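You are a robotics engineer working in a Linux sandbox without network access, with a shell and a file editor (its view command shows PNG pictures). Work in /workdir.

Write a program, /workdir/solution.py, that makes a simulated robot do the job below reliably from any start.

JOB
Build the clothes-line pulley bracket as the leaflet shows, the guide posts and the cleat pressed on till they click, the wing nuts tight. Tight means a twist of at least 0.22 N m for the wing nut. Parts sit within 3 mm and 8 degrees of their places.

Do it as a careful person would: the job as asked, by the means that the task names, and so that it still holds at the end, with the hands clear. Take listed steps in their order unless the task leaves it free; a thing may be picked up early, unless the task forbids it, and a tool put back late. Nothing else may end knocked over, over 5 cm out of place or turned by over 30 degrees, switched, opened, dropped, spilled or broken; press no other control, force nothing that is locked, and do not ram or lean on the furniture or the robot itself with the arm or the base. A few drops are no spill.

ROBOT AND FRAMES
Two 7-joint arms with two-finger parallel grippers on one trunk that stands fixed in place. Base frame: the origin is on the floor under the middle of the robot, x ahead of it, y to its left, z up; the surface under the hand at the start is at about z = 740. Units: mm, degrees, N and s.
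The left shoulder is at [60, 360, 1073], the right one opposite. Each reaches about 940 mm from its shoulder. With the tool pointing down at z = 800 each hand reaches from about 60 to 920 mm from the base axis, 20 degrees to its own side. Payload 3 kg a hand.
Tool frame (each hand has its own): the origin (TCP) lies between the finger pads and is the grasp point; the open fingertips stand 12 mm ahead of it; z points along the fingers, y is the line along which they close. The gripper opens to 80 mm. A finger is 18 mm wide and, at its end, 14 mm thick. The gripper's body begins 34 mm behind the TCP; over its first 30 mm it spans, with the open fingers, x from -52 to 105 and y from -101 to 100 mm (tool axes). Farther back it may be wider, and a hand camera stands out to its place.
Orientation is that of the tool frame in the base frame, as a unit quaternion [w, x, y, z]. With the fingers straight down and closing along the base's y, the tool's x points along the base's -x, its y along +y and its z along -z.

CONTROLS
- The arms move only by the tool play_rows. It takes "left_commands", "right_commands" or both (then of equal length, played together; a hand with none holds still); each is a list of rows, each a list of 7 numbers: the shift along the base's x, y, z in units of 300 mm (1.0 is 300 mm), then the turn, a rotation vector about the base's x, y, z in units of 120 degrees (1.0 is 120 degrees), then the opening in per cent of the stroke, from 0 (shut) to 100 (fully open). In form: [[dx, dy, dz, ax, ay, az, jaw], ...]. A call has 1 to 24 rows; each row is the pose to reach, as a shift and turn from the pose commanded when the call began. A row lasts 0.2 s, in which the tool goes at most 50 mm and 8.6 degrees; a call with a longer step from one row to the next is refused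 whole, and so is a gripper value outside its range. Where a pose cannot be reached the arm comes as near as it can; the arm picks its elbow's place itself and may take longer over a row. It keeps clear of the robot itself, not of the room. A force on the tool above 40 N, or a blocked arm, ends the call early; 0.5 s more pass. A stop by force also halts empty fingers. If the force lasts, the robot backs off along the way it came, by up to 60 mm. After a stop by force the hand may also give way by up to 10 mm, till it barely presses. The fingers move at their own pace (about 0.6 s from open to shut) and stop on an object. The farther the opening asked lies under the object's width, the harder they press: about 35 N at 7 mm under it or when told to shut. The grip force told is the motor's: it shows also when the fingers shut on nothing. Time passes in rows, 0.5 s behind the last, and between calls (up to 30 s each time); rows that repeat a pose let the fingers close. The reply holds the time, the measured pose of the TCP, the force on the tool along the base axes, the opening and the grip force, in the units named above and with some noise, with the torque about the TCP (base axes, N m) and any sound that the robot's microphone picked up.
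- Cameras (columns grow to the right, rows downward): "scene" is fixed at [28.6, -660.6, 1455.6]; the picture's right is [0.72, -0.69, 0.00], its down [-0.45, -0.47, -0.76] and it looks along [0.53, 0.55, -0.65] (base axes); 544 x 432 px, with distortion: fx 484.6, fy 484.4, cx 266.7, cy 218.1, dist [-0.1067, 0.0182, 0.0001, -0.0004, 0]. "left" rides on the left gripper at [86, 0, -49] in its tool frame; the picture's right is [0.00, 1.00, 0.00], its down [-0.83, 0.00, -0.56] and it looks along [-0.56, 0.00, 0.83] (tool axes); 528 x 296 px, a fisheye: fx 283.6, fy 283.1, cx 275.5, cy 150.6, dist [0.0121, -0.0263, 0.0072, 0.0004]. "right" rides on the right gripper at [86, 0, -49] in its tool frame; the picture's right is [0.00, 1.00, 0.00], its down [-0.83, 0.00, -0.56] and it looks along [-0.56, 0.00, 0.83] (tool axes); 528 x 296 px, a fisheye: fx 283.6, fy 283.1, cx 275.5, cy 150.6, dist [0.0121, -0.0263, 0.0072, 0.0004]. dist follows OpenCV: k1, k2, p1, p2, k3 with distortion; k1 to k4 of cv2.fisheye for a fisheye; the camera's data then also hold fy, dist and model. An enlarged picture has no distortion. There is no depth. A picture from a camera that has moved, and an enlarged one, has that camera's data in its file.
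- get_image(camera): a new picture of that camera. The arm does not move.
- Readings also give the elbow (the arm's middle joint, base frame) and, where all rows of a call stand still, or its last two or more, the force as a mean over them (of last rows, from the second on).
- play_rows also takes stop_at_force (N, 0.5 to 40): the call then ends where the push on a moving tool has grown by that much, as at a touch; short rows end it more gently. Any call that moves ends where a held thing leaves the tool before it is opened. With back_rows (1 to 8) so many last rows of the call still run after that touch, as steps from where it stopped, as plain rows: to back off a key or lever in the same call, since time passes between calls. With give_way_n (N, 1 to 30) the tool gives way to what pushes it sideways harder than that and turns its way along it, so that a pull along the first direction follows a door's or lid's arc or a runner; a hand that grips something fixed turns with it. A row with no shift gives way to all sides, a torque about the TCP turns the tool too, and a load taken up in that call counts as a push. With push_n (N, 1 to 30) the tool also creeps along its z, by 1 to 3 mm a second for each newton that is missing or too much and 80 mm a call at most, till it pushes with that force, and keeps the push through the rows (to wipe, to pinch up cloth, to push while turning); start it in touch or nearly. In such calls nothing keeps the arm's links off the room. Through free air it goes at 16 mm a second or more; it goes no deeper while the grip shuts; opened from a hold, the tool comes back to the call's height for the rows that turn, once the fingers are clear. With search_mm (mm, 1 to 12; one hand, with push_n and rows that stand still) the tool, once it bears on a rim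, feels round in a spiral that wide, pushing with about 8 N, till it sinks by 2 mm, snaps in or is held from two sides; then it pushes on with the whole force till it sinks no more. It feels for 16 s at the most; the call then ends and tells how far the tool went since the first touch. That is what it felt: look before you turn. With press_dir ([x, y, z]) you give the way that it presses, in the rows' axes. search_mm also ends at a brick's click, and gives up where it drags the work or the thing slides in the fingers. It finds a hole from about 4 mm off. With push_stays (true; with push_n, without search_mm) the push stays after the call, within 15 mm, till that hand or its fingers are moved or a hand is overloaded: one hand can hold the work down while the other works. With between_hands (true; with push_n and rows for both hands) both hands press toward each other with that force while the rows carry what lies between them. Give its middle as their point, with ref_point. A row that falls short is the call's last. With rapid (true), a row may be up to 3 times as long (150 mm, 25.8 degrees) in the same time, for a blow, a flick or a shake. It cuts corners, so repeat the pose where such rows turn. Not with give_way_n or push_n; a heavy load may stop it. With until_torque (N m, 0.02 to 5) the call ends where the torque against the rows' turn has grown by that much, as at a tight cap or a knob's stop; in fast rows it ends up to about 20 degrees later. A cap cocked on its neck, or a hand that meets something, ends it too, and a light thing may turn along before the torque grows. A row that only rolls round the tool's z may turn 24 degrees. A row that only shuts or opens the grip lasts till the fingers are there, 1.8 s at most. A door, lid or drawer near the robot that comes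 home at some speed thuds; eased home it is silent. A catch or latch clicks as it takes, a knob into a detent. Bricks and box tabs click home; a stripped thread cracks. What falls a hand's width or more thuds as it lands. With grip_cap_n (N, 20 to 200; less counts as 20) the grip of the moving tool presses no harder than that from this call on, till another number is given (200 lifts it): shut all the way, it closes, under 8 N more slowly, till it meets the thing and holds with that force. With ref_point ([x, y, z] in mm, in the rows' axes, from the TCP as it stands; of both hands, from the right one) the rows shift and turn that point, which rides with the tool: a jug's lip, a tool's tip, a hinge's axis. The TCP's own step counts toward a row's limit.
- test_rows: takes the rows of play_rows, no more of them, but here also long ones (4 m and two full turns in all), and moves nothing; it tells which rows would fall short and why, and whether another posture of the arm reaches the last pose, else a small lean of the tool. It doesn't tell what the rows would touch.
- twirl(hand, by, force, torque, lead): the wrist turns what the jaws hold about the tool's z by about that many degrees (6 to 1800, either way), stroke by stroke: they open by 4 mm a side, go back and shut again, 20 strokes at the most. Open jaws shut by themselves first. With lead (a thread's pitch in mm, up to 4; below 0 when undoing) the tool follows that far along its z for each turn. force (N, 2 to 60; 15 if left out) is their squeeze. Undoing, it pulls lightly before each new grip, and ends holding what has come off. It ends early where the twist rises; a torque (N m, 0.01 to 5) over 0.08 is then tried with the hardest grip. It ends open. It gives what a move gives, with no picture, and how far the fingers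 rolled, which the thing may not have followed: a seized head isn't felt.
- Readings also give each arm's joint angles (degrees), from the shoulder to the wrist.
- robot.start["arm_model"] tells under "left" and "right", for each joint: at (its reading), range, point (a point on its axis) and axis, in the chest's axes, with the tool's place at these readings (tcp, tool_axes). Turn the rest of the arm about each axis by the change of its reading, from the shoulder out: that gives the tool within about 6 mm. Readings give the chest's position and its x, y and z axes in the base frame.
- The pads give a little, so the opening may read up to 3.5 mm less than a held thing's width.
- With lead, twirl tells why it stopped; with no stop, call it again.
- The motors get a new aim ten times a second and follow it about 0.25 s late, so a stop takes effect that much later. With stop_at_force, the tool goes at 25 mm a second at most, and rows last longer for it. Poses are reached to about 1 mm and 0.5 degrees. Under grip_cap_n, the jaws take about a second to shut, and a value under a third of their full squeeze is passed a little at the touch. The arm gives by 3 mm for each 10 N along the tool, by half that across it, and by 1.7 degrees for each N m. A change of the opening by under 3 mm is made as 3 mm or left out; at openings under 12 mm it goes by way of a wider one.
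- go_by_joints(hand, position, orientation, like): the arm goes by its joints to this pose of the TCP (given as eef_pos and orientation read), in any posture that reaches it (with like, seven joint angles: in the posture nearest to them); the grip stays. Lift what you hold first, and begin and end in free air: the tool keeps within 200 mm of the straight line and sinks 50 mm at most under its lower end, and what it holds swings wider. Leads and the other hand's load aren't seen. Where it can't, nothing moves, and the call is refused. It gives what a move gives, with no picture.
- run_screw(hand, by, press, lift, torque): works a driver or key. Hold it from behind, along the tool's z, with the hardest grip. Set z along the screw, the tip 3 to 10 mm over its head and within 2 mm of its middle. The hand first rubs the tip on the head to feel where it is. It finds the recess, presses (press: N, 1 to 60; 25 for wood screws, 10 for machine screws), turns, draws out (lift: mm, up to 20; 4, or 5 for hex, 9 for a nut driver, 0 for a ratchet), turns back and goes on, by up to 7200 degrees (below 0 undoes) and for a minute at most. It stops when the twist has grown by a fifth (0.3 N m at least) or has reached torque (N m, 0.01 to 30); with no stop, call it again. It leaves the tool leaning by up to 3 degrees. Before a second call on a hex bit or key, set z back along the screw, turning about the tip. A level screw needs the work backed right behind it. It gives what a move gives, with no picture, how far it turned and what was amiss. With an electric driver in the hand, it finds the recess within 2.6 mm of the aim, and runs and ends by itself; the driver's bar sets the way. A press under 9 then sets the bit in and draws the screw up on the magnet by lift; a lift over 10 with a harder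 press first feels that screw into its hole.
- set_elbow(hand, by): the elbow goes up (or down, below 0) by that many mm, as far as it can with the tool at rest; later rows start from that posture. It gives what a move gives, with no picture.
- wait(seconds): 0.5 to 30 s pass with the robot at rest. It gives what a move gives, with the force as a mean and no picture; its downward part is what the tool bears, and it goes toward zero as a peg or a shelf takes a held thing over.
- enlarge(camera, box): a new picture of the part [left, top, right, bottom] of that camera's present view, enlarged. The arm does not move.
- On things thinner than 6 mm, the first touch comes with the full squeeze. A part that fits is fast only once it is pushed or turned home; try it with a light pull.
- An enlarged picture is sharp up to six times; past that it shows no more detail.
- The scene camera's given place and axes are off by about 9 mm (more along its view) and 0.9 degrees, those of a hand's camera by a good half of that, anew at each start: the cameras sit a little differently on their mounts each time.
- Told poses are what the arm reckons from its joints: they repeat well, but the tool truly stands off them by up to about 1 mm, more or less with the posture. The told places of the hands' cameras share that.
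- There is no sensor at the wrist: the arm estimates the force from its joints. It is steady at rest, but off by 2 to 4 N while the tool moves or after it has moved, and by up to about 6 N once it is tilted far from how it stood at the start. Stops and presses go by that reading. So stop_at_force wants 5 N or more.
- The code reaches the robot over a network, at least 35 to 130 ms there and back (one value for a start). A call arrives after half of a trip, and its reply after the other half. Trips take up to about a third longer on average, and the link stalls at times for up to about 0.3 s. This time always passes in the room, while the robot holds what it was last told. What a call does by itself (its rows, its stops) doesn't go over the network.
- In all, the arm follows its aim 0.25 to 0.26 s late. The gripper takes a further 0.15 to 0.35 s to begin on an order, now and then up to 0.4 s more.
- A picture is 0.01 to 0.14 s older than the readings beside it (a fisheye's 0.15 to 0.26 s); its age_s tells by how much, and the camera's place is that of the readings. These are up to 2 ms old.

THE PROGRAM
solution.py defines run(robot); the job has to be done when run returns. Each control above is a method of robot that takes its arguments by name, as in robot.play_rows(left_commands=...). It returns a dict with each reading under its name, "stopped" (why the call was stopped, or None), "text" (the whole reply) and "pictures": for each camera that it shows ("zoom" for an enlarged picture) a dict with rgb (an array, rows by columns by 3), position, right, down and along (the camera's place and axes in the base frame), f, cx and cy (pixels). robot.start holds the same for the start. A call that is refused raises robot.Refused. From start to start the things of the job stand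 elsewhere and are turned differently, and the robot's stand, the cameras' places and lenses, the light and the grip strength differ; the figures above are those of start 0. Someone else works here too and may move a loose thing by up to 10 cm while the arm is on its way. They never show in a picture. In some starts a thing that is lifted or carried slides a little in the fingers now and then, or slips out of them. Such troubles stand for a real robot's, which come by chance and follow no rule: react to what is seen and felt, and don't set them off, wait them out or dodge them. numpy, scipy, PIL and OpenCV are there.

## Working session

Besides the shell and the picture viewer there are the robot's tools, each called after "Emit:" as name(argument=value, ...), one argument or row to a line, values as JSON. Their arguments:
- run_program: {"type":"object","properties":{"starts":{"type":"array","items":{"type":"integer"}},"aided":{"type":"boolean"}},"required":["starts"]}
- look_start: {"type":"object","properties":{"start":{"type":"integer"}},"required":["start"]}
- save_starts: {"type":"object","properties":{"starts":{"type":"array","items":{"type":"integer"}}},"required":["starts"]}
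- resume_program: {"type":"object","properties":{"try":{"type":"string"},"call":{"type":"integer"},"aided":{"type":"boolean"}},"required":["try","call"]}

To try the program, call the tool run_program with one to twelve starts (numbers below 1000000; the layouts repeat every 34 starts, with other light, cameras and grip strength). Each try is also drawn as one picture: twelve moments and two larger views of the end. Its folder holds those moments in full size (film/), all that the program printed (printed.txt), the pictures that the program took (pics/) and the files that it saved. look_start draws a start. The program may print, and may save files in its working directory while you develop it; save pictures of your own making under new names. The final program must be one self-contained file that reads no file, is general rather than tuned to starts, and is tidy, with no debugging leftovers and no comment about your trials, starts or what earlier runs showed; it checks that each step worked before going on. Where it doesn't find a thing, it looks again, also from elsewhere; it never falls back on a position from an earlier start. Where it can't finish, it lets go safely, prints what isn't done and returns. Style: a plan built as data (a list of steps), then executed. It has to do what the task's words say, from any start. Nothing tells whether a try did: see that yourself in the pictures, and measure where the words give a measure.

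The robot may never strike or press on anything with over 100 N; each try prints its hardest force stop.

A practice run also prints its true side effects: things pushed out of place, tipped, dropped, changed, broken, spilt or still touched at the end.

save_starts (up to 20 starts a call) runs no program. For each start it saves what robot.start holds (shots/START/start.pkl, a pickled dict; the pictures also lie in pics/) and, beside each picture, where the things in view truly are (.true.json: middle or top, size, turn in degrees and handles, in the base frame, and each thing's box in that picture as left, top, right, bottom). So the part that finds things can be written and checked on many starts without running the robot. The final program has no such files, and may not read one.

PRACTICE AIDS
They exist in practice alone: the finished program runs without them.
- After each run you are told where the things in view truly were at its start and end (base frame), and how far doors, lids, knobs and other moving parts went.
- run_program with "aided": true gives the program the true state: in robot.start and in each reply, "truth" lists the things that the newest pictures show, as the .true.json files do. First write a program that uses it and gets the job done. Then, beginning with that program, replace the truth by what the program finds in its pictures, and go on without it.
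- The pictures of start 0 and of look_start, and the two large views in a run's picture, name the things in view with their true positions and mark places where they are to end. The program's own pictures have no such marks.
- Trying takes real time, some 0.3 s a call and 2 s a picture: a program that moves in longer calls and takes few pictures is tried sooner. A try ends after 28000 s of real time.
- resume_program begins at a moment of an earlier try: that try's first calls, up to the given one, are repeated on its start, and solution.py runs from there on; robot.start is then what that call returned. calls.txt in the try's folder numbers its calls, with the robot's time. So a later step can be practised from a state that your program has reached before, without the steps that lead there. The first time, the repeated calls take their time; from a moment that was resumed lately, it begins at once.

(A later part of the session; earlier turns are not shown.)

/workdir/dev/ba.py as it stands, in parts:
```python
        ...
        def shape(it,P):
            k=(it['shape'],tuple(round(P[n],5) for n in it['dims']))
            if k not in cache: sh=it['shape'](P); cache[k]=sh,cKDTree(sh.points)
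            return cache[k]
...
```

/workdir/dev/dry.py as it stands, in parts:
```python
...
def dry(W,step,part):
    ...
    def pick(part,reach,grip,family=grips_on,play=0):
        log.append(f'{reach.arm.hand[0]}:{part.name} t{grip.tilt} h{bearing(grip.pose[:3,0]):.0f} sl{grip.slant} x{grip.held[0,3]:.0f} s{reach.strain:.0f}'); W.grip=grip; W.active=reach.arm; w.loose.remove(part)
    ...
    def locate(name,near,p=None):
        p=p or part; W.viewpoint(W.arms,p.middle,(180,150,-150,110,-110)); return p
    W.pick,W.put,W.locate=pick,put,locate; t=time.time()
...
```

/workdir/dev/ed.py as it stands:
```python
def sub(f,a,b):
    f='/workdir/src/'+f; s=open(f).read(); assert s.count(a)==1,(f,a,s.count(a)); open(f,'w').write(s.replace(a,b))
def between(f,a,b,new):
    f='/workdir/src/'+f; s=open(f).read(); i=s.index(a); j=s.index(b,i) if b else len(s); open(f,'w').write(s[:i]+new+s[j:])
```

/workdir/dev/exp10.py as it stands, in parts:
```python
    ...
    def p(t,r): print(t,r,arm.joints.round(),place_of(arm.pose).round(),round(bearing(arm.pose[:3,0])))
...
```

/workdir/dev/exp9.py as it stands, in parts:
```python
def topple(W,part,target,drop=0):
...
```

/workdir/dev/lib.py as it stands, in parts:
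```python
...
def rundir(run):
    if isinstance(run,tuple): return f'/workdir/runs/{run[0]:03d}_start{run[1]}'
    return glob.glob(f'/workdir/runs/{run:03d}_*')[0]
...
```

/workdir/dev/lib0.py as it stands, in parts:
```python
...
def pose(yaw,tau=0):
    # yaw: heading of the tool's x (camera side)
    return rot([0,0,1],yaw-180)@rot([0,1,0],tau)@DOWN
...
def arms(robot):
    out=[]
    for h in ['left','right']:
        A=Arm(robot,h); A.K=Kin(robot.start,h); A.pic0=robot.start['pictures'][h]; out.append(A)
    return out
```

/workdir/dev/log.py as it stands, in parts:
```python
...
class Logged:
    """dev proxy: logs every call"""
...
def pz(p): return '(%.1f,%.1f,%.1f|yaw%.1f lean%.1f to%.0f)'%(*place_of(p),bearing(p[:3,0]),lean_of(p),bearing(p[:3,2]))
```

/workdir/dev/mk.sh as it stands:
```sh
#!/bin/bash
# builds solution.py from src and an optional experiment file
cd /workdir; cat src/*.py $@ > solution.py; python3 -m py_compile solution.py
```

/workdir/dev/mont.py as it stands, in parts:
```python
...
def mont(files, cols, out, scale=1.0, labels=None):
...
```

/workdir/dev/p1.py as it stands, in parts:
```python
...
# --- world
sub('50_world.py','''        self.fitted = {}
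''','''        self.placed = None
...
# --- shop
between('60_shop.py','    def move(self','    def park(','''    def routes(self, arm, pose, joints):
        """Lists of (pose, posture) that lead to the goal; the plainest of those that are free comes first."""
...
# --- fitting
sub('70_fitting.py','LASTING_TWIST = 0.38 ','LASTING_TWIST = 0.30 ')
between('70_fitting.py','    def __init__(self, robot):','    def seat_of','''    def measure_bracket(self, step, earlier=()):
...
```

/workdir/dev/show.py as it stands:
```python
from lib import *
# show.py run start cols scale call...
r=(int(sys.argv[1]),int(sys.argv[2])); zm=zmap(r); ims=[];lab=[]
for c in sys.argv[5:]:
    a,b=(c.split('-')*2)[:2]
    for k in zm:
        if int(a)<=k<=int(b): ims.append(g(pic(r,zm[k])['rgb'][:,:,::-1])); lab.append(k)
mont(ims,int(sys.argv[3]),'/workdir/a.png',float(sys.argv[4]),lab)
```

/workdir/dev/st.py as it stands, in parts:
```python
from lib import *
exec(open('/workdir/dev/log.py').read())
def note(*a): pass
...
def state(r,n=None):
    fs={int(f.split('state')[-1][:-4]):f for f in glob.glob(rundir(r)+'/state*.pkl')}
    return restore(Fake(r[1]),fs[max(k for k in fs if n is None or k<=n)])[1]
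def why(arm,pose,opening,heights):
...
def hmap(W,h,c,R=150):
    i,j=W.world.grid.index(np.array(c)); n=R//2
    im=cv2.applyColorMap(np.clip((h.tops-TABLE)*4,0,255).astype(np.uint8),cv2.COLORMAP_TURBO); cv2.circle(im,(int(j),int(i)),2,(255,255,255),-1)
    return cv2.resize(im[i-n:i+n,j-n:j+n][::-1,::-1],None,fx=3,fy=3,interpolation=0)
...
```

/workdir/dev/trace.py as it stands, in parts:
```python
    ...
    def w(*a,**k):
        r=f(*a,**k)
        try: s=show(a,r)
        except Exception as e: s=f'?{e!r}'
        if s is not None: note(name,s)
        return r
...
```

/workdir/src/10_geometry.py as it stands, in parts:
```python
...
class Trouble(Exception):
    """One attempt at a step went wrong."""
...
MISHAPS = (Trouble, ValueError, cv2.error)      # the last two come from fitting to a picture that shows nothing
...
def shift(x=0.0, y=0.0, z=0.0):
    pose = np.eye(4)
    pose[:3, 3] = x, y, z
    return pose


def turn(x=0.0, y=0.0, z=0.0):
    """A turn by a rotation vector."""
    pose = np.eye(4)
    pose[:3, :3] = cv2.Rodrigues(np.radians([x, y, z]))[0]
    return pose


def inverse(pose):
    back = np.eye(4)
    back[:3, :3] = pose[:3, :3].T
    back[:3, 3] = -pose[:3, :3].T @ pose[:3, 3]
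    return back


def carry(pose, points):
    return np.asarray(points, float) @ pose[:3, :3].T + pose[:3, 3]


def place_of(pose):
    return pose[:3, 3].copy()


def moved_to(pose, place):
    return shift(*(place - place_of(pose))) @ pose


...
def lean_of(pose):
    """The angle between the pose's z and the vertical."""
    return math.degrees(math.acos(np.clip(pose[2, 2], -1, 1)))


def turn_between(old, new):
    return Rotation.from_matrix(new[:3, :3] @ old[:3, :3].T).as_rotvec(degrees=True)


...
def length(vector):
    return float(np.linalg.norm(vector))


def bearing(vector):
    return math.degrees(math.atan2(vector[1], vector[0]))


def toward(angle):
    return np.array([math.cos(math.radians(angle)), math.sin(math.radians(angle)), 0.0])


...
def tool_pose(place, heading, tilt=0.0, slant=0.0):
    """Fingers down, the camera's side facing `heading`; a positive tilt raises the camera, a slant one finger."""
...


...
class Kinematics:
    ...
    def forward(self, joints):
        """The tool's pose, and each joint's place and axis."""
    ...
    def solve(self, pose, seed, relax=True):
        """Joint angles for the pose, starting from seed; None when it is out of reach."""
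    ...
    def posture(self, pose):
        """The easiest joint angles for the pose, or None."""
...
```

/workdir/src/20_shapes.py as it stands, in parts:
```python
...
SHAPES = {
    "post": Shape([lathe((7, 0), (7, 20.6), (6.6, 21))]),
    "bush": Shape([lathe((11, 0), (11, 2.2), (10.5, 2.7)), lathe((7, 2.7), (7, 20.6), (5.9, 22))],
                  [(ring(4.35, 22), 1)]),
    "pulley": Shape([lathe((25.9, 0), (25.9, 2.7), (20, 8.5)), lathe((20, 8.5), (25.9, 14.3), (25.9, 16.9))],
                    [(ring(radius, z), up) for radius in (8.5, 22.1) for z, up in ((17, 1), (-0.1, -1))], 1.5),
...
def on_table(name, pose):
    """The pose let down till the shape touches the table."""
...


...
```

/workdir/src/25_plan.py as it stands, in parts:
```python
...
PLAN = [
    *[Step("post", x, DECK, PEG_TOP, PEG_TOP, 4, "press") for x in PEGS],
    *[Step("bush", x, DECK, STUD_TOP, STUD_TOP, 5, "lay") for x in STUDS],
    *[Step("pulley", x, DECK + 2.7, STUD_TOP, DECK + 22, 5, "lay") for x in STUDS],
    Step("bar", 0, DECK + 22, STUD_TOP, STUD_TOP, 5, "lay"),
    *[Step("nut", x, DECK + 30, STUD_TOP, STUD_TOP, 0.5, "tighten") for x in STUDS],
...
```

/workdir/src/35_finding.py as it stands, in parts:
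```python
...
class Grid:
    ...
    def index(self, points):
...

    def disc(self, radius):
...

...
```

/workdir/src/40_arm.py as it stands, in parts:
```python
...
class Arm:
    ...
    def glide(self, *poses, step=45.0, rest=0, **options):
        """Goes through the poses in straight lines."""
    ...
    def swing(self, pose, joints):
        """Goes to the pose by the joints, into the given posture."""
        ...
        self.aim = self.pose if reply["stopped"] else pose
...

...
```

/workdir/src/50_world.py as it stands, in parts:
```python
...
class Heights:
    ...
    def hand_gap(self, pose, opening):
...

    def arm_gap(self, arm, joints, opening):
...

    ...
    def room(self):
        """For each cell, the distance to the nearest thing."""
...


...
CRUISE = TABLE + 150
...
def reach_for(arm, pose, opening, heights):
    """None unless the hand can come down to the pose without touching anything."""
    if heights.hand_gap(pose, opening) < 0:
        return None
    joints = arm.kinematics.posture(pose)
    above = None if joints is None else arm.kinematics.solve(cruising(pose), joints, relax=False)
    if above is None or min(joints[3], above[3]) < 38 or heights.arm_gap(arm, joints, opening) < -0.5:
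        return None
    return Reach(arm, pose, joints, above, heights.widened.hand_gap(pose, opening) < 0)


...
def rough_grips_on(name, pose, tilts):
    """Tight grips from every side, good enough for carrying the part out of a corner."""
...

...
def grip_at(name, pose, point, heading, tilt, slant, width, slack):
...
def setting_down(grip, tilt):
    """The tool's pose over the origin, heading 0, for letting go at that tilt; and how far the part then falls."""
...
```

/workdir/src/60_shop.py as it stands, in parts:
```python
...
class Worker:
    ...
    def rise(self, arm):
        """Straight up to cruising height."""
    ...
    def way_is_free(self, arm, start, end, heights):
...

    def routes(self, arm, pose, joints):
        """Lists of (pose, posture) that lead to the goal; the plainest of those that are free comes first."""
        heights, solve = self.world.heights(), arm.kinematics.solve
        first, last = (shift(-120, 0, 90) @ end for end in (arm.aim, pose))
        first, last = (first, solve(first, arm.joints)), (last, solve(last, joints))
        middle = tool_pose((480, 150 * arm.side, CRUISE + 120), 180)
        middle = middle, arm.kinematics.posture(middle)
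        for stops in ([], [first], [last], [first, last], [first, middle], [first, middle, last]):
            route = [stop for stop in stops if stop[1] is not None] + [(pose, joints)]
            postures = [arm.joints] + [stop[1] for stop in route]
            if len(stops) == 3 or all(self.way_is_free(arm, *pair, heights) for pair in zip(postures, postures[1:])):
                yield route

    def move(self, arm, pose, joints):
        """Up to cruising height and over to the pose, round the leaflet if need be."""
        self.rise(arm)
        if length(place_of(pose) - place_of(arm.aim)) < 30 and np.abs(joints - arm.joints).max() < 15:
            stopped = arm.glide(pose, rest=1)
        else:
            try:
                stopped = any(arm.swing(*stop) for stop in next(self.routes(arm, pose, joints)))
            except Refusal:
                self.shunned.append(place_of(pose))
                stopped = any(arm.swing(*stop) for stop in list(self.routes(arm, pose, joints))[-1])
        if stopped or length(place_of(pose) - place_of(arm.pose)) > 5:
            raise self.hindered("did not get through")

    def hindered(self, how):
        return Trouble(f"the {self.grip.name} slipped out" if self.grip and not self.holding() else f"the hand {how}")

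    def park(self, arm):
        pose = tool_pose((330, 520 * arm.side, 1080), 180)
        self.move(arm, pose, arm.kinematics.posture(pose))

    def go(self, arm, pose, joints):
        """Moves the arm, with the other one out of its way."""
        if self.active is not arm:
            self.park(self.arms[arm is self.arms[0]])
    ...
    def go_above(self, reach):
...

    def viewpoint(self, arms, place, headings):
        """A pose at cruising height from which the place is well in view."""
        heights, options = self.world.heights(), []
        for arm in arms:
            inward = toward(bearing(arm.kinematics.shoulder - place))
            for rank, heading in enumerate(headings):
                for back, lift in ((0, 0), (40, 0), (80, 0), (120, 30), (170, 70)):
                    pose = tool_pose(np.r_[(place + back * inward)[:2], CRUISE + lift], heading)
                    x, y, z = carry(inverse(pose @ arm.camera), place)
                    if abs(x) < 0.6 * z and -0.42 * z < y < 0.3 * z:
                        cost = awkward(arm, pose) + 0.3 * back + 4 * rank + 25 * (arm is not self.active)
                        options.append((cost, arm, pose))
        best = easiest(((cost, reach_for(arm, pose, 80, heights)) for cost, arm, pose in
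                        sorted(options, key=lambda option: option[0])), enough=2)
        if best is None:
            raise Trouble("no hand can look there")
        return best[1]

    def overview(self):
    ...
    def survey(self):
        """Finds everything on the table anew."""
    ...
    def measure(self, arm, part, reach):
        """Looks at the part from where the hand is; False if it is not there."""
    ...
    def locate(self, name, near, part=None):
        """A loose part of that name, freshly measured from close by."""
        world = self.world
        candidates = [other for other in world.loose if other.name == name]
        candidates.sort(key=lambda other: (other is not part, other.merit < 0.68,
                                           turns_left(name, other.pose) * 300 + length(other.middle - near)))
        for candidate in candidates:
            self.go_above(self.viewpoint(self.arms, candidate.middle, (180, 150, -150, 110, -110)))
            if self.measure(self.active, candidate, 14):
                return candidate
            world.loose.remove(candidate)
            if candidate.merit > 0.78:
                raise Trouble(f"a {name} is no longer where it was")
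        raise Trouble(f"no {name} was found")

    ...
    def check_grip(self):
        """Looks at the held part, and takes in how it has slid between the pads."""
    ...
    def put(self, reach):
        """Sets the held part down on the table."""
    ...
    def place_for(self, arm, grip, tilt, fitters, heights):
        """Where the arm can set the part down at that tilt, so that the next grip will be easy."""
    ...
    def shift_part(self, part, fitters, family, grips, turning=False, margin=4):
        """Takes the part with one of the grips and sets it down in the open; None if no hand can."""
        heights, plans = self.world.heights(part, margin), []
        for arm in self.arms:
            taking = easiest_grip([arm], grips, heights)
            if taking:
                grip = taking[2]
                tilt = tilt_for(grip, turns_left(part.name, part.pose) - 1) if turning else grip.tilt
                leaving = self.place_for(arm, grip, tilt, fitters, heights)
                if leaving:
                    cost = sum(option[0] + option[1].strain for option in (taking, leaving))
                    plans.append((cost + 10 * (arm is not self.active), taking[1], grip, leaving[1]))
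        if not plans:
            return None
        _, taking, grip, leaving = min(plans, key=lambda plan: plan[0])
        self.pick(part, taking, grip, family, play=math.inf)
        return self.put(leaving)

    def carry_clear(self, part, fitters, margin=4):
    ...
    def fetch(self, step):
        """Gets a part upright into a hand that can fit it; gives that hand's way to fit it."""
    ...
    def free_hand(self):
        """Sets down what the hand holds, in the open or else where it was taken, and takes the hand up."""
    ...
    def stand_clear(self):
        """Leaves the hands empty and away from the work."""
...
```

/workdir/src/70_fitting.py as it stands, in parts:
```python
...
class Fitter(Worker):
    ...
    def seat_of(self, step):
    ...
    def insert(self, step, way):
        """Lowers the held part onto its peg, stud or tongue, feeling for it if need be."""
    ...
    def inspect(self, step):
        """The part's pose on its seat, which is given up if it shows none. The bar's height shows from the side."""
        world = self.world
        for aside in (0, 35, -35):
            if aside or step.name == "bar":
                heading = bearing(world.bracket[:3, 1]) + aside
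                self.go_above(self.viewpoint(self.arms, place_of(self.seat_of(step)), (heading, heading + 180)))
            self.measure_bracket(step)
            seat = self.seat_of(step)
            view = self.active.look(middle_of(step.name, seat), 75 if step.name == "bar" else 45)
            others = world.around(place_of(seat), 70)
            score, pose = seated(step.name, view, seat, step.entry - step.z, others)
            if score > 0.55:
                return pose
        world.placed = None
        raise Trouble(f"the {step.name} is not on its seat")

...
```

```bash
cd /workdir; grep -B12 "TROUBLE 59" runs/030_start12/log.txt | cut -c1-120 | grep -v "wait\|zoom"; grep -m2 "^survey" runs/030_start12/log.txt | tail -1 | tr ' ' '\n' | grep cleat; grep -B8 "TROUBLE 95" runs/030_start2/log.txt | cut -c1-120| grep -v "wait\|zoom"; grep -A32 "STEP cleat 180" runs/030_start0/log.txt | cut -c1-120| grep -v "wait\|zoom\|go_b\|play"; grep -A32 "STEP cleat 130" runs/030_start0/log.txt | cut -c1-120| grep -v "wait\|zoom\|go_b\|play";  grep -m1 "^survey" runs/030_start0/log.txt
```

```text
   #51 64.9 r play3  p=[682.4, -289.4, 889.4] F=[1.8, 0.1, -0.2] M=0.02 w=55.0 g=43.2  
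pick right cleat tilt -27 w=55.0
   #52 70.0 r go_b  p=[419.8, -223.4, 889.7] F=[0.5, 1.4, -1.1] M=0.04 w=55.0 g=43.7  
   #53 71.5 r play4  p=[419.9, -223.0, 787.3] F=[-0.1, -0.1, -1.7] M=0.0 w=55.0 g=44.0  
   #54 74.0 r play10 {'stop_at_force': 6} p=[419.7, -223.1, 763.1] F=[-1.0, 0.8, -0.6] M=0.22 w=55.0 g=44.3  
   #55 75.1 r play1  p=[419.8, -223.1, 763.1] F=[-1.2, 0.7, -0.4] M=0.21 w=70.0 g=0.0  
   #56 76.2 r play3  p=[420.1, -223.7, 890.5] F=[-0.5, -0.2, -1.1] M=-0.16 w=70.0 g=0.1  
put (411.9,-227.7,765.5|yaw120.0 lean180.0 to30)
   #57 78.8 r go_b  p=[412.6, -227.7, 890.3] F=[0.3, -0.9, -0.6] M=-0.11 w=70.0 g=0.0  
measure cleat False 0.70 (411.9,-227.7,765.5|yaw120.0 lean180.0 to30)
TROUBLE 59 no hand can look there
cleat:0.91@429,-211/90
measure cleat True 0.96 (404.8,-127.4,747.5|yaw-54.1 lean90.0 to-144)
   #91 112.9 l play1  p=[383.1, -140.2, 890.1] F=[-0.6, -1.7, 0.1] M=0.04 w=69.7 g=0.0  
   #92 114.3 l play4  p=[383.5, -142.3, 779.9] F=[0.2, -1.1, 0.2] M=0.0 w=69.7 g=0.1  
   #93 116.9 l play10 {'stop_at_force': 7.0} p=[383.7, -142.4, 755.5] F=[-0.4, -0.8, 2.2] M=0.18 w=69.7 g=0.1  
   #94 118.2 l play1  p=[383.7, -142.5, 755.6] F=[-0.4, -0.8, 2.2] M=0.19 w=0.0 g=33.8  
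   #95 119.6 l play1  p=[383.7, -142.5, 755.6] F=[-0.4, -0.8, 2.2] M=0.19 w=70.5 g=0.1  
TROUBLE 95 the fingers did not get the cleat
STEP cleat 180 0 call 40
measure cleat True 0.96 (843.6,-291.8,747.5|yaw114.8 lean90.0 to25)
measure cleat True 0.93 (844.6,-293.3,747.5|yaw114.5 lean90.0 to25)
STEP cleat 130 1 call 607
measure cleat True 0.96 (940.5,-298.9,747.5|yaw119.5 lean90.0 to30)
survey (490.0,-14.1,740.0|yaw-93.0 lean0.0 to0) bar:1.00@616,45/0 pulley:0.95@651,336/0 pulley:0.95@334,192/0 pulley:0.92@720,163/0 nut:0.88@525,-379/90 nut:0.85@660,-358/90 bush:0.84@622,-189/0 nut:0.84@662,-152/90 bush:0.83@403,-185/0 nut:0.82@709,-240/90 cleat:0.81@853,-287/90 post:0.81@456,269/90 pulley:0.80@869,294/0 post:0.80@765,360/90 bush:0.80@388,-375/0 bush:0.78@795,-432/0 post:0.74@730,422/90 post:0.51@611,-659/90
```

```bash
cd /workdir/dev; cat > /tmp/e2.py <<'E'
import sys; sys.path.insert(0,'/workdir/dev')
from ed import *
f='60_shop.py'
between(f,'    def routes(self','    def hindered','''    def routes(self, arm, pose, joints):
        """Free lists of (pose, posture) that lead from where the arm now is to the goal, the plainest first."""
        heights, kinematics = self.world.heights(), arm.kinematics

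        def drawn_back(end, posture):
            x, y, z = place_of(end)
            end = moved_to(end, (max(x - 120, min(x, 420)), y, max(z, CRUISE + 90)))
            return end, kinematics.solve(end, posture, relax=False)

        halts = [tool_pose((x, y * arm.side, CRUISE + 120), 180) for x, y in ((480, 150), (520, 300), (580, 40))]
        for halt in [None, *halts]:
            middle = [] if halt is None else [(halt, kinematics.posture(halt))]
            for leave, arrive in ((0, 0), (1, 0), (0, 1), (1, 1)):
                stops = [drawn_back(arm.aim, arm.joints)] * leave + middle + [drawn_back(pose, joints)] * arrive
                route = [stop for stop in stops if stop[1] is not None] + [(pose, joints)]
                postures = [arm.joints] + [stop[1] for stop in route]
                if len(stops) == 3 or all(self.way_is_free(arm, *leg, heights) for leg in zip(postures, postures[1:])):
                    yield route

    def travel(self, arm, pose, joints):
        """Takes the first route that the robot accepts; True if the arm was stopped on it."""
        for route in self.routes(arm, pose, joints):
            try:
                return any(arm.swing(*stop) for stop in route)
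            except Refusal:
                self.shunned.append(place_of(pose))
        raise Trouble("the arm found no way")

    def move(self, arm, pose, joints):
        """Up to cruising height and over to the pose, round the leaflet if need be."""
        self.rise(arm)
        near = length(place_of(pose) - place_of(arm.aim)) < 30 and np.abs(joints - arm.joints).max() < 15
        stopped = arm.glide(pose, rest=1) if near else self.travel(arm, pose, joints)
        if stopped or length(place_of(pose) - place_of(arm.pose)) > 5:
            raise self.hindered("did not get through")

''')
sub(f,'''        """A pose at cruising height from which the place is well in view."""''','''        """A pose at cruising height from which the place is well in view, or None."""''')
sub(f,'''        if best is None:
            raise Trouble("no hand can look there")
        return best[1]
''','''        return best and best[1]

    def face(self, place, headings):
        """Brings a hand's camera over the place; False if none can get there."""
        viewpoint = self.viewpoint(place, headings)
        if viewpoint:
            self.go_above(viewpoint)
        return viewpoint is not None
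''')
sub(f,'def viewpoint(self, arms, place, headings):','def viewpoint(self, place, headings):')
sub(f,'''        for arm in arms:
            inward =''','''        for arm in self.arms:
            inward =''')
sub(f,'''            self.go_above(self.viewpoint(self.arms, candidate.middle, (180, 150, -150, 110, -110)))
            if self.measure(self.active, candidate, 14):
''','''            if not self.face(candidate.middle, (180, 150, -150, 110, -110)):
                continue
            if self.measure(self.active, candidate, 14):
''')
sub('70_fitting.py','''                self.go_above(self.viewpoint(self.arms, place_of(self.seat_of(step)), (heading, heading + 180)))
''','''                self.face(place_of(self.seat_of(step)), (heading, heading + 180))
''')
sub('50_world.py','''    if above is None or min(joints[3], above[3]) < 38 or heights.arm_gap(arm, joints, opening) < -0.5:
        return None
''','''    if above is None or min(joints[3], above[3]) < 38 or max(abs(joints[2]), abs(above[2])) > 75:
        return None
    if heights.arm_gap(arm, joints, opening) < -0.5:
        return None
''')
E
python3 /tmp/e2.py; sed -i 's/W.viewpoint(W.arms,p.middle,(180,150,-150,110,-110)); return p/\n        if not W.viewpoint(p.middle,(180,150,-150,110,-110)): raise Trouble("noview")\n        return p/' dry.py; bash mk.sh; python3 dry.py; python3 show.py 30 0 3 0.8 607-611; cp ../a.png ../b.png; python3 -c "
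from lib import *
ims=[cv2.imread('/workdir/runs/030_start0/film/'+f) for f in sorted(os.listdir('/workdir/runs/030_start0/film'))[-1:]]+[cv2.imread('/workdir/b.png')[:,:500]]
print([i.shape for i in ims]); h=min(i.shape[0] for i in ims); cv2.imwrite('/workdir/a.png',np.hstack([cv2.resize(i,None,fx=430/i.shape[0],fy=430/i.shape[0])[:429] for i in ims]))"
```

```text
40 r:bush t54 h60 sl0 x-12 s59 ->460,-228/0 r:bush t0 h-165 sl0 x0 s17 (1s)
66 r:bush t54 h60 sl0 x-12 s20 ->580,-252/0 r:bush t0 h-165 sl0 x0 s0 (1s)
62 l:pulley t-20 h135 sl-20 x10 s40 ->748,468/0 l:pulley t0 h-165 sl0 x0 s0 (1s)
55 r:nut t0 h-88 sl0 x-17 s0 ->604,-348/90 r:nut t-14 h-180 sl0 x-18 s18 ->484,-348/0 r:nut t0 h180 sl0 x0 s16 (1s)
38 r:bar t0 h-90 sl0 x8 s0 (0s)
45 r:bar t0 h-91 sl0 x8 s2 (0s)
63 r:bar t0 h-107 sl20 x0 s18 ->316,276/0 r:bar t0 h-90 sl0 x0 s1 (1s)
[(400, 640, 3), (422, 500, 3)]
```

View /workdir/a.png

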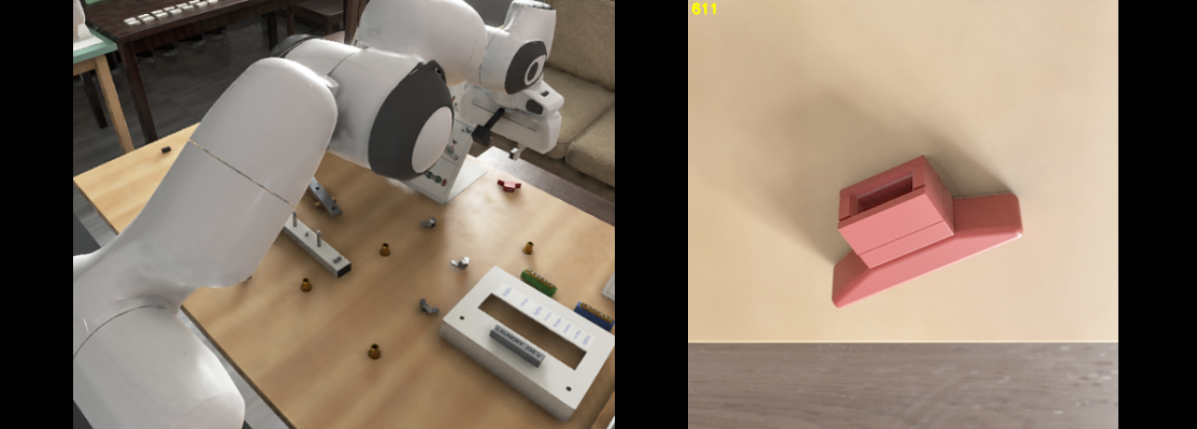

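```bash
cd /workdir/dev; cat > d3.py <<'E'
from dry import *
import collections,copy
# random 10 cm moves of the far parts
rng=np.random.default_rng(int(sys.argv[1])); runs=[(29,s) for s in (108,115,118,122,124,125,127,128,129,132,133,135)]+[(26,s) for s in (69,73,74,75,76,77,78,81,84,86,87,100)]
runs=runs[int(sys.argv[1])%2::2]; n=bad=0
for r in runs:
    first=min(int(f.split('state')[-1][:-4]) for f in glob.glob(rundir(r)+'/state*.pkl'))
    for k in range(int(sys.argv[2])):
        W=state(r,first); w=W.world
        ps=[p for p in w.loose if p.merit>.68 and p.name!='bar']; p=ps[rng.integers(len(ps))]
        h=w.heights(without=p,margin=0); old=p.middle
        for _ in range(50):
            d=toward(rng.uniform(0,360))*rng.uniform(50,100); pose=shift(*d)@p.pose; c=w.grid.index(carry(pose,SHAPES[p.name].points))
            if h.room[c].min()>8 and cv2.erode(w.table.astype(np.uint8),w.grid.disc(10))[c].all(): break
        else: continue
        p.pose=pose; step=next(s for s in PLAN if s.name==p.name)
        out=dry(W,step,p); n+=1
        if 'FAIL' in out: bad+=1; print(r,p.name,old[:2].round(),pz(pose),'leaf',carry(inverse(w.leaflet),place_of(pose))[:2].round(),out[-90:],flush=True)
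print(n,bad)
E
(timeout 560 python3 d3.py 0 25 > /tmp/d30.txt 2>&1 &); timeout 560 python3 d3.py 1 25 > /tmp/d31.txt 2>&1; sleep 5; cat /tmp/d30.txt /tmp/d31.txt | cut -c1-220
```

```text
(29, 108) bush [ 889. -146.] (940.2,-169.4,740.0|yaw0.0 lean0.0 to0) leaf [ 153. -266.] FAIL no hand can take the bush (1s)
(29, 124) post [926. 413.] (951.3,362.1,747.0|yaw-44.6 lean90.0 to-135) leaf [130. 280.] FAIL no hand can take the post (1s)
(29, 124) cleat [ 913. -201.] (997.7,-206.5,747.5|yaw-55.5 lean90.0 to-145) leaf [ 183. -288.] FAIL no hand can take the cleat (1s)
(29, 127) post [866. 331.] (953.7,297.6,747.0|yaw-86.1 lean90.0 to-176) leaf [127. 273.] FAIL no hand can take the post (1s)
(29, 133) bush [ 877. -296.] (923.7,-279.0,751.2|yaw97.0 lean101.0 to7) leaf [ 125. -234.] FAIL no hand can take the bush (1s)
(26, 74) bush [ 890. -145.] (937.8,-197.3,751.2|yaw111.1 lean101.0 to21) leaf [ 152. -292.] FAIL no hand can take the bush (1s)
(29, 115) nut [ 870. -318.] (921.5,-280.7,748.4|yaw26.2 lean90.0 to-64) leaf [ 199. -226.] FAIL no hand can take the nut (1s)
(26, 73) bush [448. 113.] (505.4,173.8,740.0|yaw0.0 lean0.0 to0) leaf [-288.  174.] FAIL no hand can take the bush (1s)
(26, 75) post [883. 277.] (967.4,274.9,747.0|yaw-60.6 lean90.0 to-151) leaf [199. 246.] FAIL no hand can take the post (1s)
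(26, 77) pulley [885. 339.] (964.4,315.9,740.0|yaw0.0 lean0.0 to0) leaf [168. 289.] FAIL no hand can take the pulley (1s)
(26, 81) nut [ 872. -317.] (954.6,-333.9,748.4|yaw25.6 lean90.0 to-64) leaf [ 231. -281.] FAIL no hand can take the nut (1s)
(26, 100) bush [ 881. -326.] (950.4,-379.5,751.2|yaw90.2 lean101.0 to0) leaf [ 177. -319.] FAIL no hand can take the bush (1s)
298 6
```

```bash
cd /workdir/dev; cat > d4.py <<'E'
from dry import *
import collections
cases=[((29,108),'bush',(940.2,-169.4),0,0),((29,124),'post',(951,362),-44.6,90),((29,124),'cleat',(997.7,-206.5),-55.5,90),((29,127),'post',(953.7,297.6),-86,90),((29,133),'bush',(923.7,-279),97,101),((26,74),'bush',(937.8,-197.3),111,101),((29,115),'nut',(921.5,-280.7),26,90),((26,73),'bush',(505.4,173.8),0,0),((26,75),'post',(967,275),-60,90),((26,77),'pulley',(964,316),0,0),((26,81),'nut',(954.6,-334),25.6,90),((26,100),'bush',(950,-379),90,101),((12,0),'cleat',(940.5,-298.9),119.5,90)]
def setup(r,name,at,yaw,lean):
    first=min(int(f.split('state')[-1][:-4]) for f in glob.glob(rundir(r)+'/state*.pkl')); W=state(r,first); w=W.world
    if not hasattr(w,'next_stands') or not isinstance(w.next_stands,dict): w.next_stands={-1:math.inf,1:math.inf}
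    p=min((p for p in w.loose if p.name==name),key=lambda p:length(p.middle[:2]-at)); p.pose=on_table(name,shift(*at)@turn(z=yaw)@turn(x=lean)); return W,p
if __name__=='__main__':
  ims=[]
  for c in cases:
    W,p=setup(*c); h=W.world.heights(without=p); arm=W.arms[c[2][1]<0]; res=collections.Counter(); ok=[]
    for gr in rough_grips_on(p.name,p.pose,(0,-10,15,-20,-27,30,45,54,60)):
        y=why(arm,gr.pose,gr.opening,h); res[y[:3] if y[:3]=='gap' else y]+=1
        if y=='OK': ok.append((round(bearing(gr.pose[:3,0])),gr.tilt))
    print(c[:3],dict(res),ok[:6]); ims.append(hmap(W,h,p.middle[:2],200))
  mont(ims,5,'/workdir/a.png',.45)
E
python3 d4.py | cut -c1-300
```

```text
((29, 108), 'bush', (940.2, -169.4)) {'gap': 310, 'ik': 14} []
((29, 124), 'post', (951, 362)) {'gap': 324} []
((29, 124), 'cleat', (997.7, -206.5)) {'gap': 256, 'ik': 68} []
((29, 127), 'post', (953.7, 297.6)) {'gap': 319, 'ik': 5} []
((29, 133), 'bush', (923.7, -279)) {'gap': 321, 'ik': 3} []
((26, 74), 'bush', (937.8, -197.3)) {'gap': 248, 'ik': 76} []
((29, 115), 'nut', (921.5, -280.7)) {'gap': 315, 'ik': 9} []
((26, 73), 'bush', (505.4, 173.8)) {'gap': 324} []
((26, 75), 'post', (967, 275)) {'gap': 308, 'ik': 16} []
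((26, 77), 'pulley', (964, 316)) {'gap': 316, 'ik': 8} []
((26, 81), 'nut', (954.6, -334)) {'gap': 184, 'ik': 140} []
((26, 100), 'bush', (950, -379)) {'gap': 170, 'ik': 154} []
((12, 0), 'cleat', (940.5, -298.9)) {'gap': 242, 'ik': 82} []
```

View /workdir/a.png

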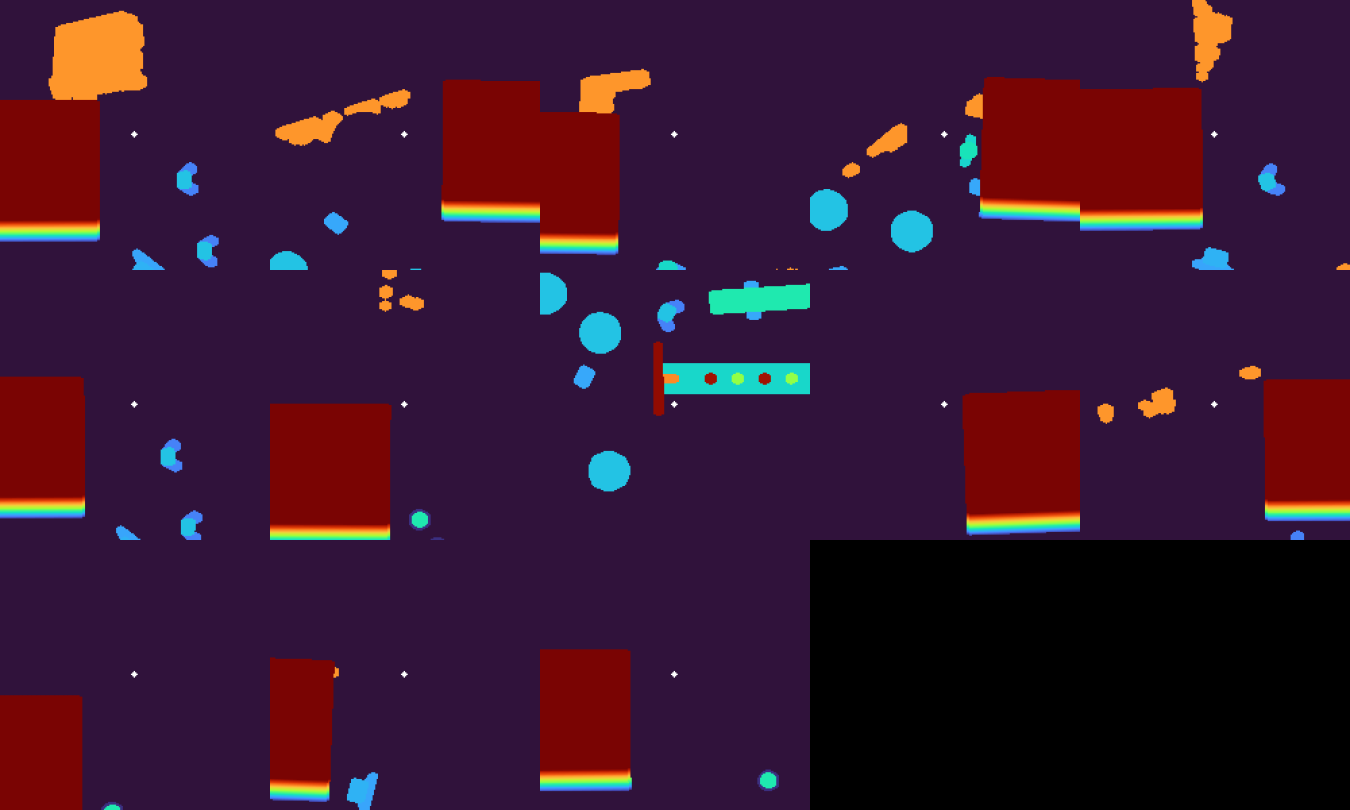

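```bash
cd /workdir/dev; cat > d5.py <<'E'
from d4 import *
from scipy.optimize import least_squares as ls
def ik(k,pose):
    best=None
    sw=bearing(place_of(pose)-k.shoulder)*np.sign(k.axes[0,2])
    for r in (-170,-90,0,90):
      for j6 in (40,140):
        f=lambda j:(lambda t:np.r_[place_of(t)-place_of(pose),turn_between(t,pose)*3,.002*j[2],.002*j[4]])(k.forward(j)[0])
        o=ls(f,[sw,60,0,60,0,j6,r],bounds=(k.low+5,k.high-5),max_nfev=40)
        if best is None or o.cost<best.cost: best=o
    return length(best.fun[:6]),best.x.round()
for c in (cases[-1],cases[-2],cases[5],cases[2]):
    W,p=setup(*c); h=W.world.heights(without=p); arm=W.arms[c[2][1]<0]; out=[]
    gs=[g for g in rough_grips_on(p.name,p.pose,(0,-10,15,-20,-27,30,45,54,58)) if h.hand_gap(g.pose,g.opening)>=0]
    gs.sort(key=lambda g:length(place_of(g.pose)-207*g.pose[:3,2]-arm.kinematics.shoulder))
    for g in gs[:14:2]:
        e,j=ik(arm.kinematics,g.pose); print(c[:3],round(bearing(g.pose[:3,0])),g.tilt,round(length(place_of(g.pose)-207*g.pose[:3,2]-arm.kinematics.shoulder)),round(e,1),j,round(g.pose[2,3]))
E
timeout 500 python3 d5.py
```

```text
((12, 0), 'cleat', (940.5, -298.9)) 40 58 783 7.0 [-7. 94. 35. 28. 32. 26. 94.] 761
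((12, 0), 'cleat', (940.5, -298.9)) 40 45 797 13.0 [ -5.  93.  26.  27.  17.  30. 114.] 756
((12, 0), 'cleat', (940.5, -298.9)) 50 54 809 18.4 [-10.  94.  37.  28.  22.  34.  94.] 757
((12, 0), 'cleat', (940.5, -298.9)) 60 58 832 29.4 [-12.  94.  40.  28.  24.  41.  85.] 761
((12, 0), 'cleat', (940.5, -298.9)) 50 30 836 32.0 [  1.  89.   4.  27.  27.  42. 114.] 756
((12, 0), 'cleat', (940.5, -298.9)) -130 -27 841 34.3 [ -4.  90.  22.  27.   0.  42. -57.] 756
((12, 0), 'cleat', (940.5, -298.9)) -120 -27 854 41.4 [ -5.  89.  25.  27.   0.  45. -68.] 756
((26, 100), 'bush', (950, -379)) 0 58 751 11.9 [  -2.   94.    4.   33.    1.   -3. -186.] 761
((26, 100), 'bush', (950, -379)) 0 54 757 10.7 [  -2.   94.    3.   31.    1.    2. -185.] 757
((26, 100), 'bush', (950, -379)) 20 58 765 8.5 [ -9.  94.  32.  30.  31.  11. 106.] 761
((26, 100), 'bush', (950, -379)) 0 45 772 9.2 [  -2.   94.    2.   27.    0.   14. -183.] 756
((26, 100), 'bush', (950, -379)) 30 58 781 10.7 [-12.  94.  34.  29.  32.  21.  97.] 761
((26, 100), 'bush', (950, -379)) 30 54 785 12.7 [-12.  94.  33.  29.  24.  22. 105.] 757
((26, 100), 'bush', (950, -379)) 40 58 802 18.0 [-14.  94.  37.  28.  29.  30.  91.] 761
((26, 74), 'bush', (937.8, -197.3)) 40 45 796 18.4 [  8.  91.   5.  27.  42.  27. 114.] 756
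((26, 74), 'bush', (937.8, -197.3)) 60 45 832 32.9 [ -3.  94.  40.  27.   4.  36. 105.] 756
((26, 74), 'bush', (937.8, -197.3)) -130 -27 842 38.0 [  3.  90.  21.  27.  -0.  39. -50.] 756
((26, 74), 'bush', (937.8, -197.3)) 70 58 851 42.0 [-6. 94. 41. 28. 22. 42. 84.] 761
((26, 74), 'bush', (937.8, -197.3)) 70 45 855 44.1 [-5. 94. 42. 27.  3. 42. 97.] 756
((26, 74), 'bush', (937.8, -197.3)) -130 -20 858 45.9 [  5.  88.  15.  27.  -0.  42. -46.] 756
((26, 74), 'bush', (937.8, -197.3)) -120 -20 867 50.6 [  4.  88.  17.  27.  -0.  44. -57.] 756
((29, 124), 'cleat', (997.7, -206.5)) 30 58 801 43.3 [  0.  94.  34.  29.  23.  11. 113.] 761
((29, 124), 'cleat', (997.7, -206.5)) 40 58 817 45.4 [ -2.  94.  37.  28.  27.  19. 100.] 761
((29, 124), 'cleat', (997.7, -206.5)) 40 54 821 47.2 [ -1.  94.  35.  28.  20.  19. 108.] 757
((29, 124), 'cleat', (997.7, -206.5)) 50 58 837 51.3 [-4. 94. 39. 28. 26. 26. 93.] 761
((29, 124), 'cleat', (997.7, -206.5)) 50 45 850 56.2 [ -3.  94.  37.  27.   4.  28. 113.] 756
((29, 124), 'cleat', (997.7, -206.5)) 60 58 862 60.7 [-5. 94. 40. 28. 24. 32. 88.] 761
((29, 124), 'cleat', (997.7, -206.5)) -140 -27 869 64.1 [  3.  90.  17.  27.  -0.  33. -40.] 756
```

```bash
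cd /workdir/dev; cat > exp11.py <<'E'

def run(robot):
    robot=Logged(robot); W=Fitter(robot); W.survey(); out=[]; name='cleat'; step=PLAN[-1]
    for k in range(2):
        try:
            part=W.locate(name,np.zeros(3))
            if lean_of(part.pose)<45 or k:
                part=W.locate(name,np.zeros(3),topple(W,part,90))
            part=W.locate(name,np.zeros(3),W.carry_clear(part,W.arms)); heights=W.world.heights(part)
            fam=lambda n,p,tl:[grip_at(n,p,(0,0,2),bearing(p[:3,0])+s,t,0,25,15) for t in tl for s in(-90,90)]
            opts=[(abs(lean_of(setting_down(g,t)[0]@g.held)-180),t,g) for g in fam(name,part.pose,(-27,)) for t in (58,60)]
            _,t,g=min(opts,key=lambda o:o[0])
            arm,r,l=next((a,r,l) for a in W.arms for r in [reach_for(a,g.pose,g.opening,heights)] if r for l in [W.place_for(a,g,t,W.arms,heights)] if l)
            W.pick(part,r,g,fam,math.inf); part=W.put(l[1]); W.locate(name,np.zeros(3)); out.append(f'{lean_of(part.pose):.0f}@{robot.n}')
            W.fetch(step); W.check_grip(); out.append(f'ok{robot.n}'); W.free_hand(); break
        except (*MISHAPS,StopIteration) as e: out.append(f'<{e!r} {robot.n}>'); W.free_hand(); W.survey()
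    W.stand_clear(); print(' '.join(out))
E
sed -n '1,/^    return W.carry_clear/p' exp9.py > exp9a.py; cd ..; bash dev/mk.sh dev/log.py dev/trace.py dev/exp9a.py dev/exp11.py
```

```text
(no output)
```

Emit:
run_program(
  starts=[9,12],
)

```text
start 9: the program ran to its end; ended at 183 s after 128 calls; force stops 0; side effects: none; picture: runs/034_start9/film.png
truly, at the start (base frame, mm): pulley bracket arm middle [441.0, 135.0, 771.0], turned 121.0 degrees; keeper bar middle [670.0, 23.0, 758.0], turned -77.0 degrees; flanged bush middle [756.0, -210.0, 751.0], turned 16.0 degrees; line pulley middle [889.0, 340.0, 748.0], turned -131.0 degrees; flanged bush middle [533.0, -92.0, 751.0], turned 101.0 degrees; line pulley middle [731.0, 262.0, 748.0], turned 155.0 degrees; flanged bush middle [762.0, -95.0, 751.0], turned -103.0 degrees; line pulley middle [452.0, 411.0, 748.0], turned -27.0 degrees; flanged bush middle [644.0, -223.0, 751.0], turned 130.0 degrees; line pulley middle [644.0, 322.0, 748.0], turned 103.0 degrees; wing nut middle [758.0, 182.0, 748.0], turned 60.0 degrees; wing nut middle [464.0, -259.0, 748.0], turned 78.0 degrees; wing nut middle [755.0, -6.0, 748.0], turned -33.0 degrees; wing nut middle [711.0, -306.0, 748.0], turned 74.0 degrees; guide post middle [634.0, 262.0, 747.0], turned -52.0 degrees; guide post middle [708.0, 501.0, 747.0], turned -74.0 degrees
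truly, at the end (base frame, mm): pulley bracket arm middle [441.0, 135.0, 771.0], turned 121.0 degrees; keeper bar middle [670.0, 23.0, 758.0], turned -77.0 degrees; flanged bush middle [756.0, -210.0, 751.0], turned 16.0 degrees; line pulley middle [889.0, 340.0, 748.0], turned -131.0 degrees; flanged bush middle [533.0, -92.0, 751.0], turned 101.0 degrees; line pulley middle [731.0, 262.0, 748.0], turned 155.0 degrees; flanged bush middle [762.0, -95.0, 751.0], turned -103.0 degrees; line pulley middle [452.0, 411.0, 748.0], turned -27.0 degrees; flanged bush middle [644.0, -223.0, 751.0], turned 130.0 degrees; line pulley middle [644.0, 322.0, 748.0], turned 103.0 degrees; wing nut middle [758.0, 182.0, 748.0], turned 60.0 degrees; wing nut middle [464.0, -259.0, 748.0], turned 78.0 degrees; wing nut middle [755.0, -6.0, 748.0], turned -33.0 degrees; wing nut middle [711.0, -306.0, 748.0], turned 74.0 degrees; guide post middle [634.0, 262.0, 747.0], turned -52.0 degrees; guide post middle [708.0, 501.0, 747.0], turned -74.0 degrees
180@76 ok122

start 12: the program ran to its end; ended at 165 s after 125 calls; force stops 0; side effects: none; picture: runs/034_start12/film.png
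truly, at the start (base frame, mm): pulley bracket arm middle [591.0, -31.0, 771.0], turned -94.0 degrees; keeper bar middle [702.0, 19.0, 758.0], turned -90.0 degrees; flanged bush middle [366.0, -126.0, 751.0], turned -52.0 degrees; line pulley middle [771.0, 272.0, 748.0], turned 20.0 degrees; flanged bush middle [639.0, -385.0, 751.0], turned -77.0 degrees; line pulley middle [732.0, 363.0, 748.0], turned 179.0 degrees; flanged bush middle [804.0, -27.0, 751.0], turned -107.0 degrees; line pulley middle [809.0, 414.0, 748.0], turned 66.0 degrees; flanged bush middle [521.0, -339.0, 751.0], turned -124.0 degrees; line pulley middle [514.0, 220.0, 748.0], turned 76.0 degrees; wing nut middle [814.0, -321.0, 748.0], turned 179.0 degrees; wing nut middle [898.0, -390.0, 748.0], turned -90.0 degrees; wing nut middle [765.0, -263.0, 748.0], turned 56.0 degrees; wing nut middle [719.0, -185.0, 748.0], turned -8.0 degrees; guide post middle [760.0, -108.0, 747.0], turned 175.0 degrees; guide post middle [579.0, 204.0, 747.0], turned 116.0 degrees
truly, at the end (base frame, mm): pulley bracket arm middle [591.0, -31.0, 771.0], turned -94.0 degrees; keeper bar middle [702.0, 19.0, 758.0], turned -90.0 degrees; flanged bush middle [366.0, -126.0, 751.0], turned -52.0 degrees; line pulley middle [771.0, 272.0, 748.0], turned 20.0 degrees; flanged bush middle [639.0, -385.0, 751.0], turned -77.0 degrees; line pulley middle [732.0, 363.0, 748.0], turned 179.0 degrees; flanged bush middle [804.0, -27.0, 751.0], turned -107.0 degrees; line pulley middle [809.0, 414.0, 748.0], turned 66.0 degrees; flanged bush middle [521.0, -339.0, 751.0], turned -124.0 degrees; line pulley middle [514.0, 220.0, 748.0], turned 76.0 degrees; wing nut middle [814.0, -321.0, 748.0], turned 179.0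 degrees; wing nut middle [898.0, -390.0, 748.0], turned -90.0 degrees; wing nut middle [765.0, -263.0, 748.0], turned 56.0 degrees; wing nut middle [719.0, -185.0, 748.0], turned -8.0 degrees; guide post middle [760.0, -108.0, 747.0], turned 175.0 degrees; guide post middle [579.0, 204.0, 747.0], turned 116.0 degrees
<StopIteration() 59> <Trouble('no cleat was found') 103>
```

```bash
cd /workdir; sed -i "s/^_wrap(Arm,'twist'.*/&\n_wrap(Arm,'tare',lambda a,r:f'{a[0].idle_twist:.2f}')/" dev/trace.py; bash dev/mk.sh dev/log.py dev/trace.py; awk 'length>120' src/*.py | wc -l
```

```text
0
```

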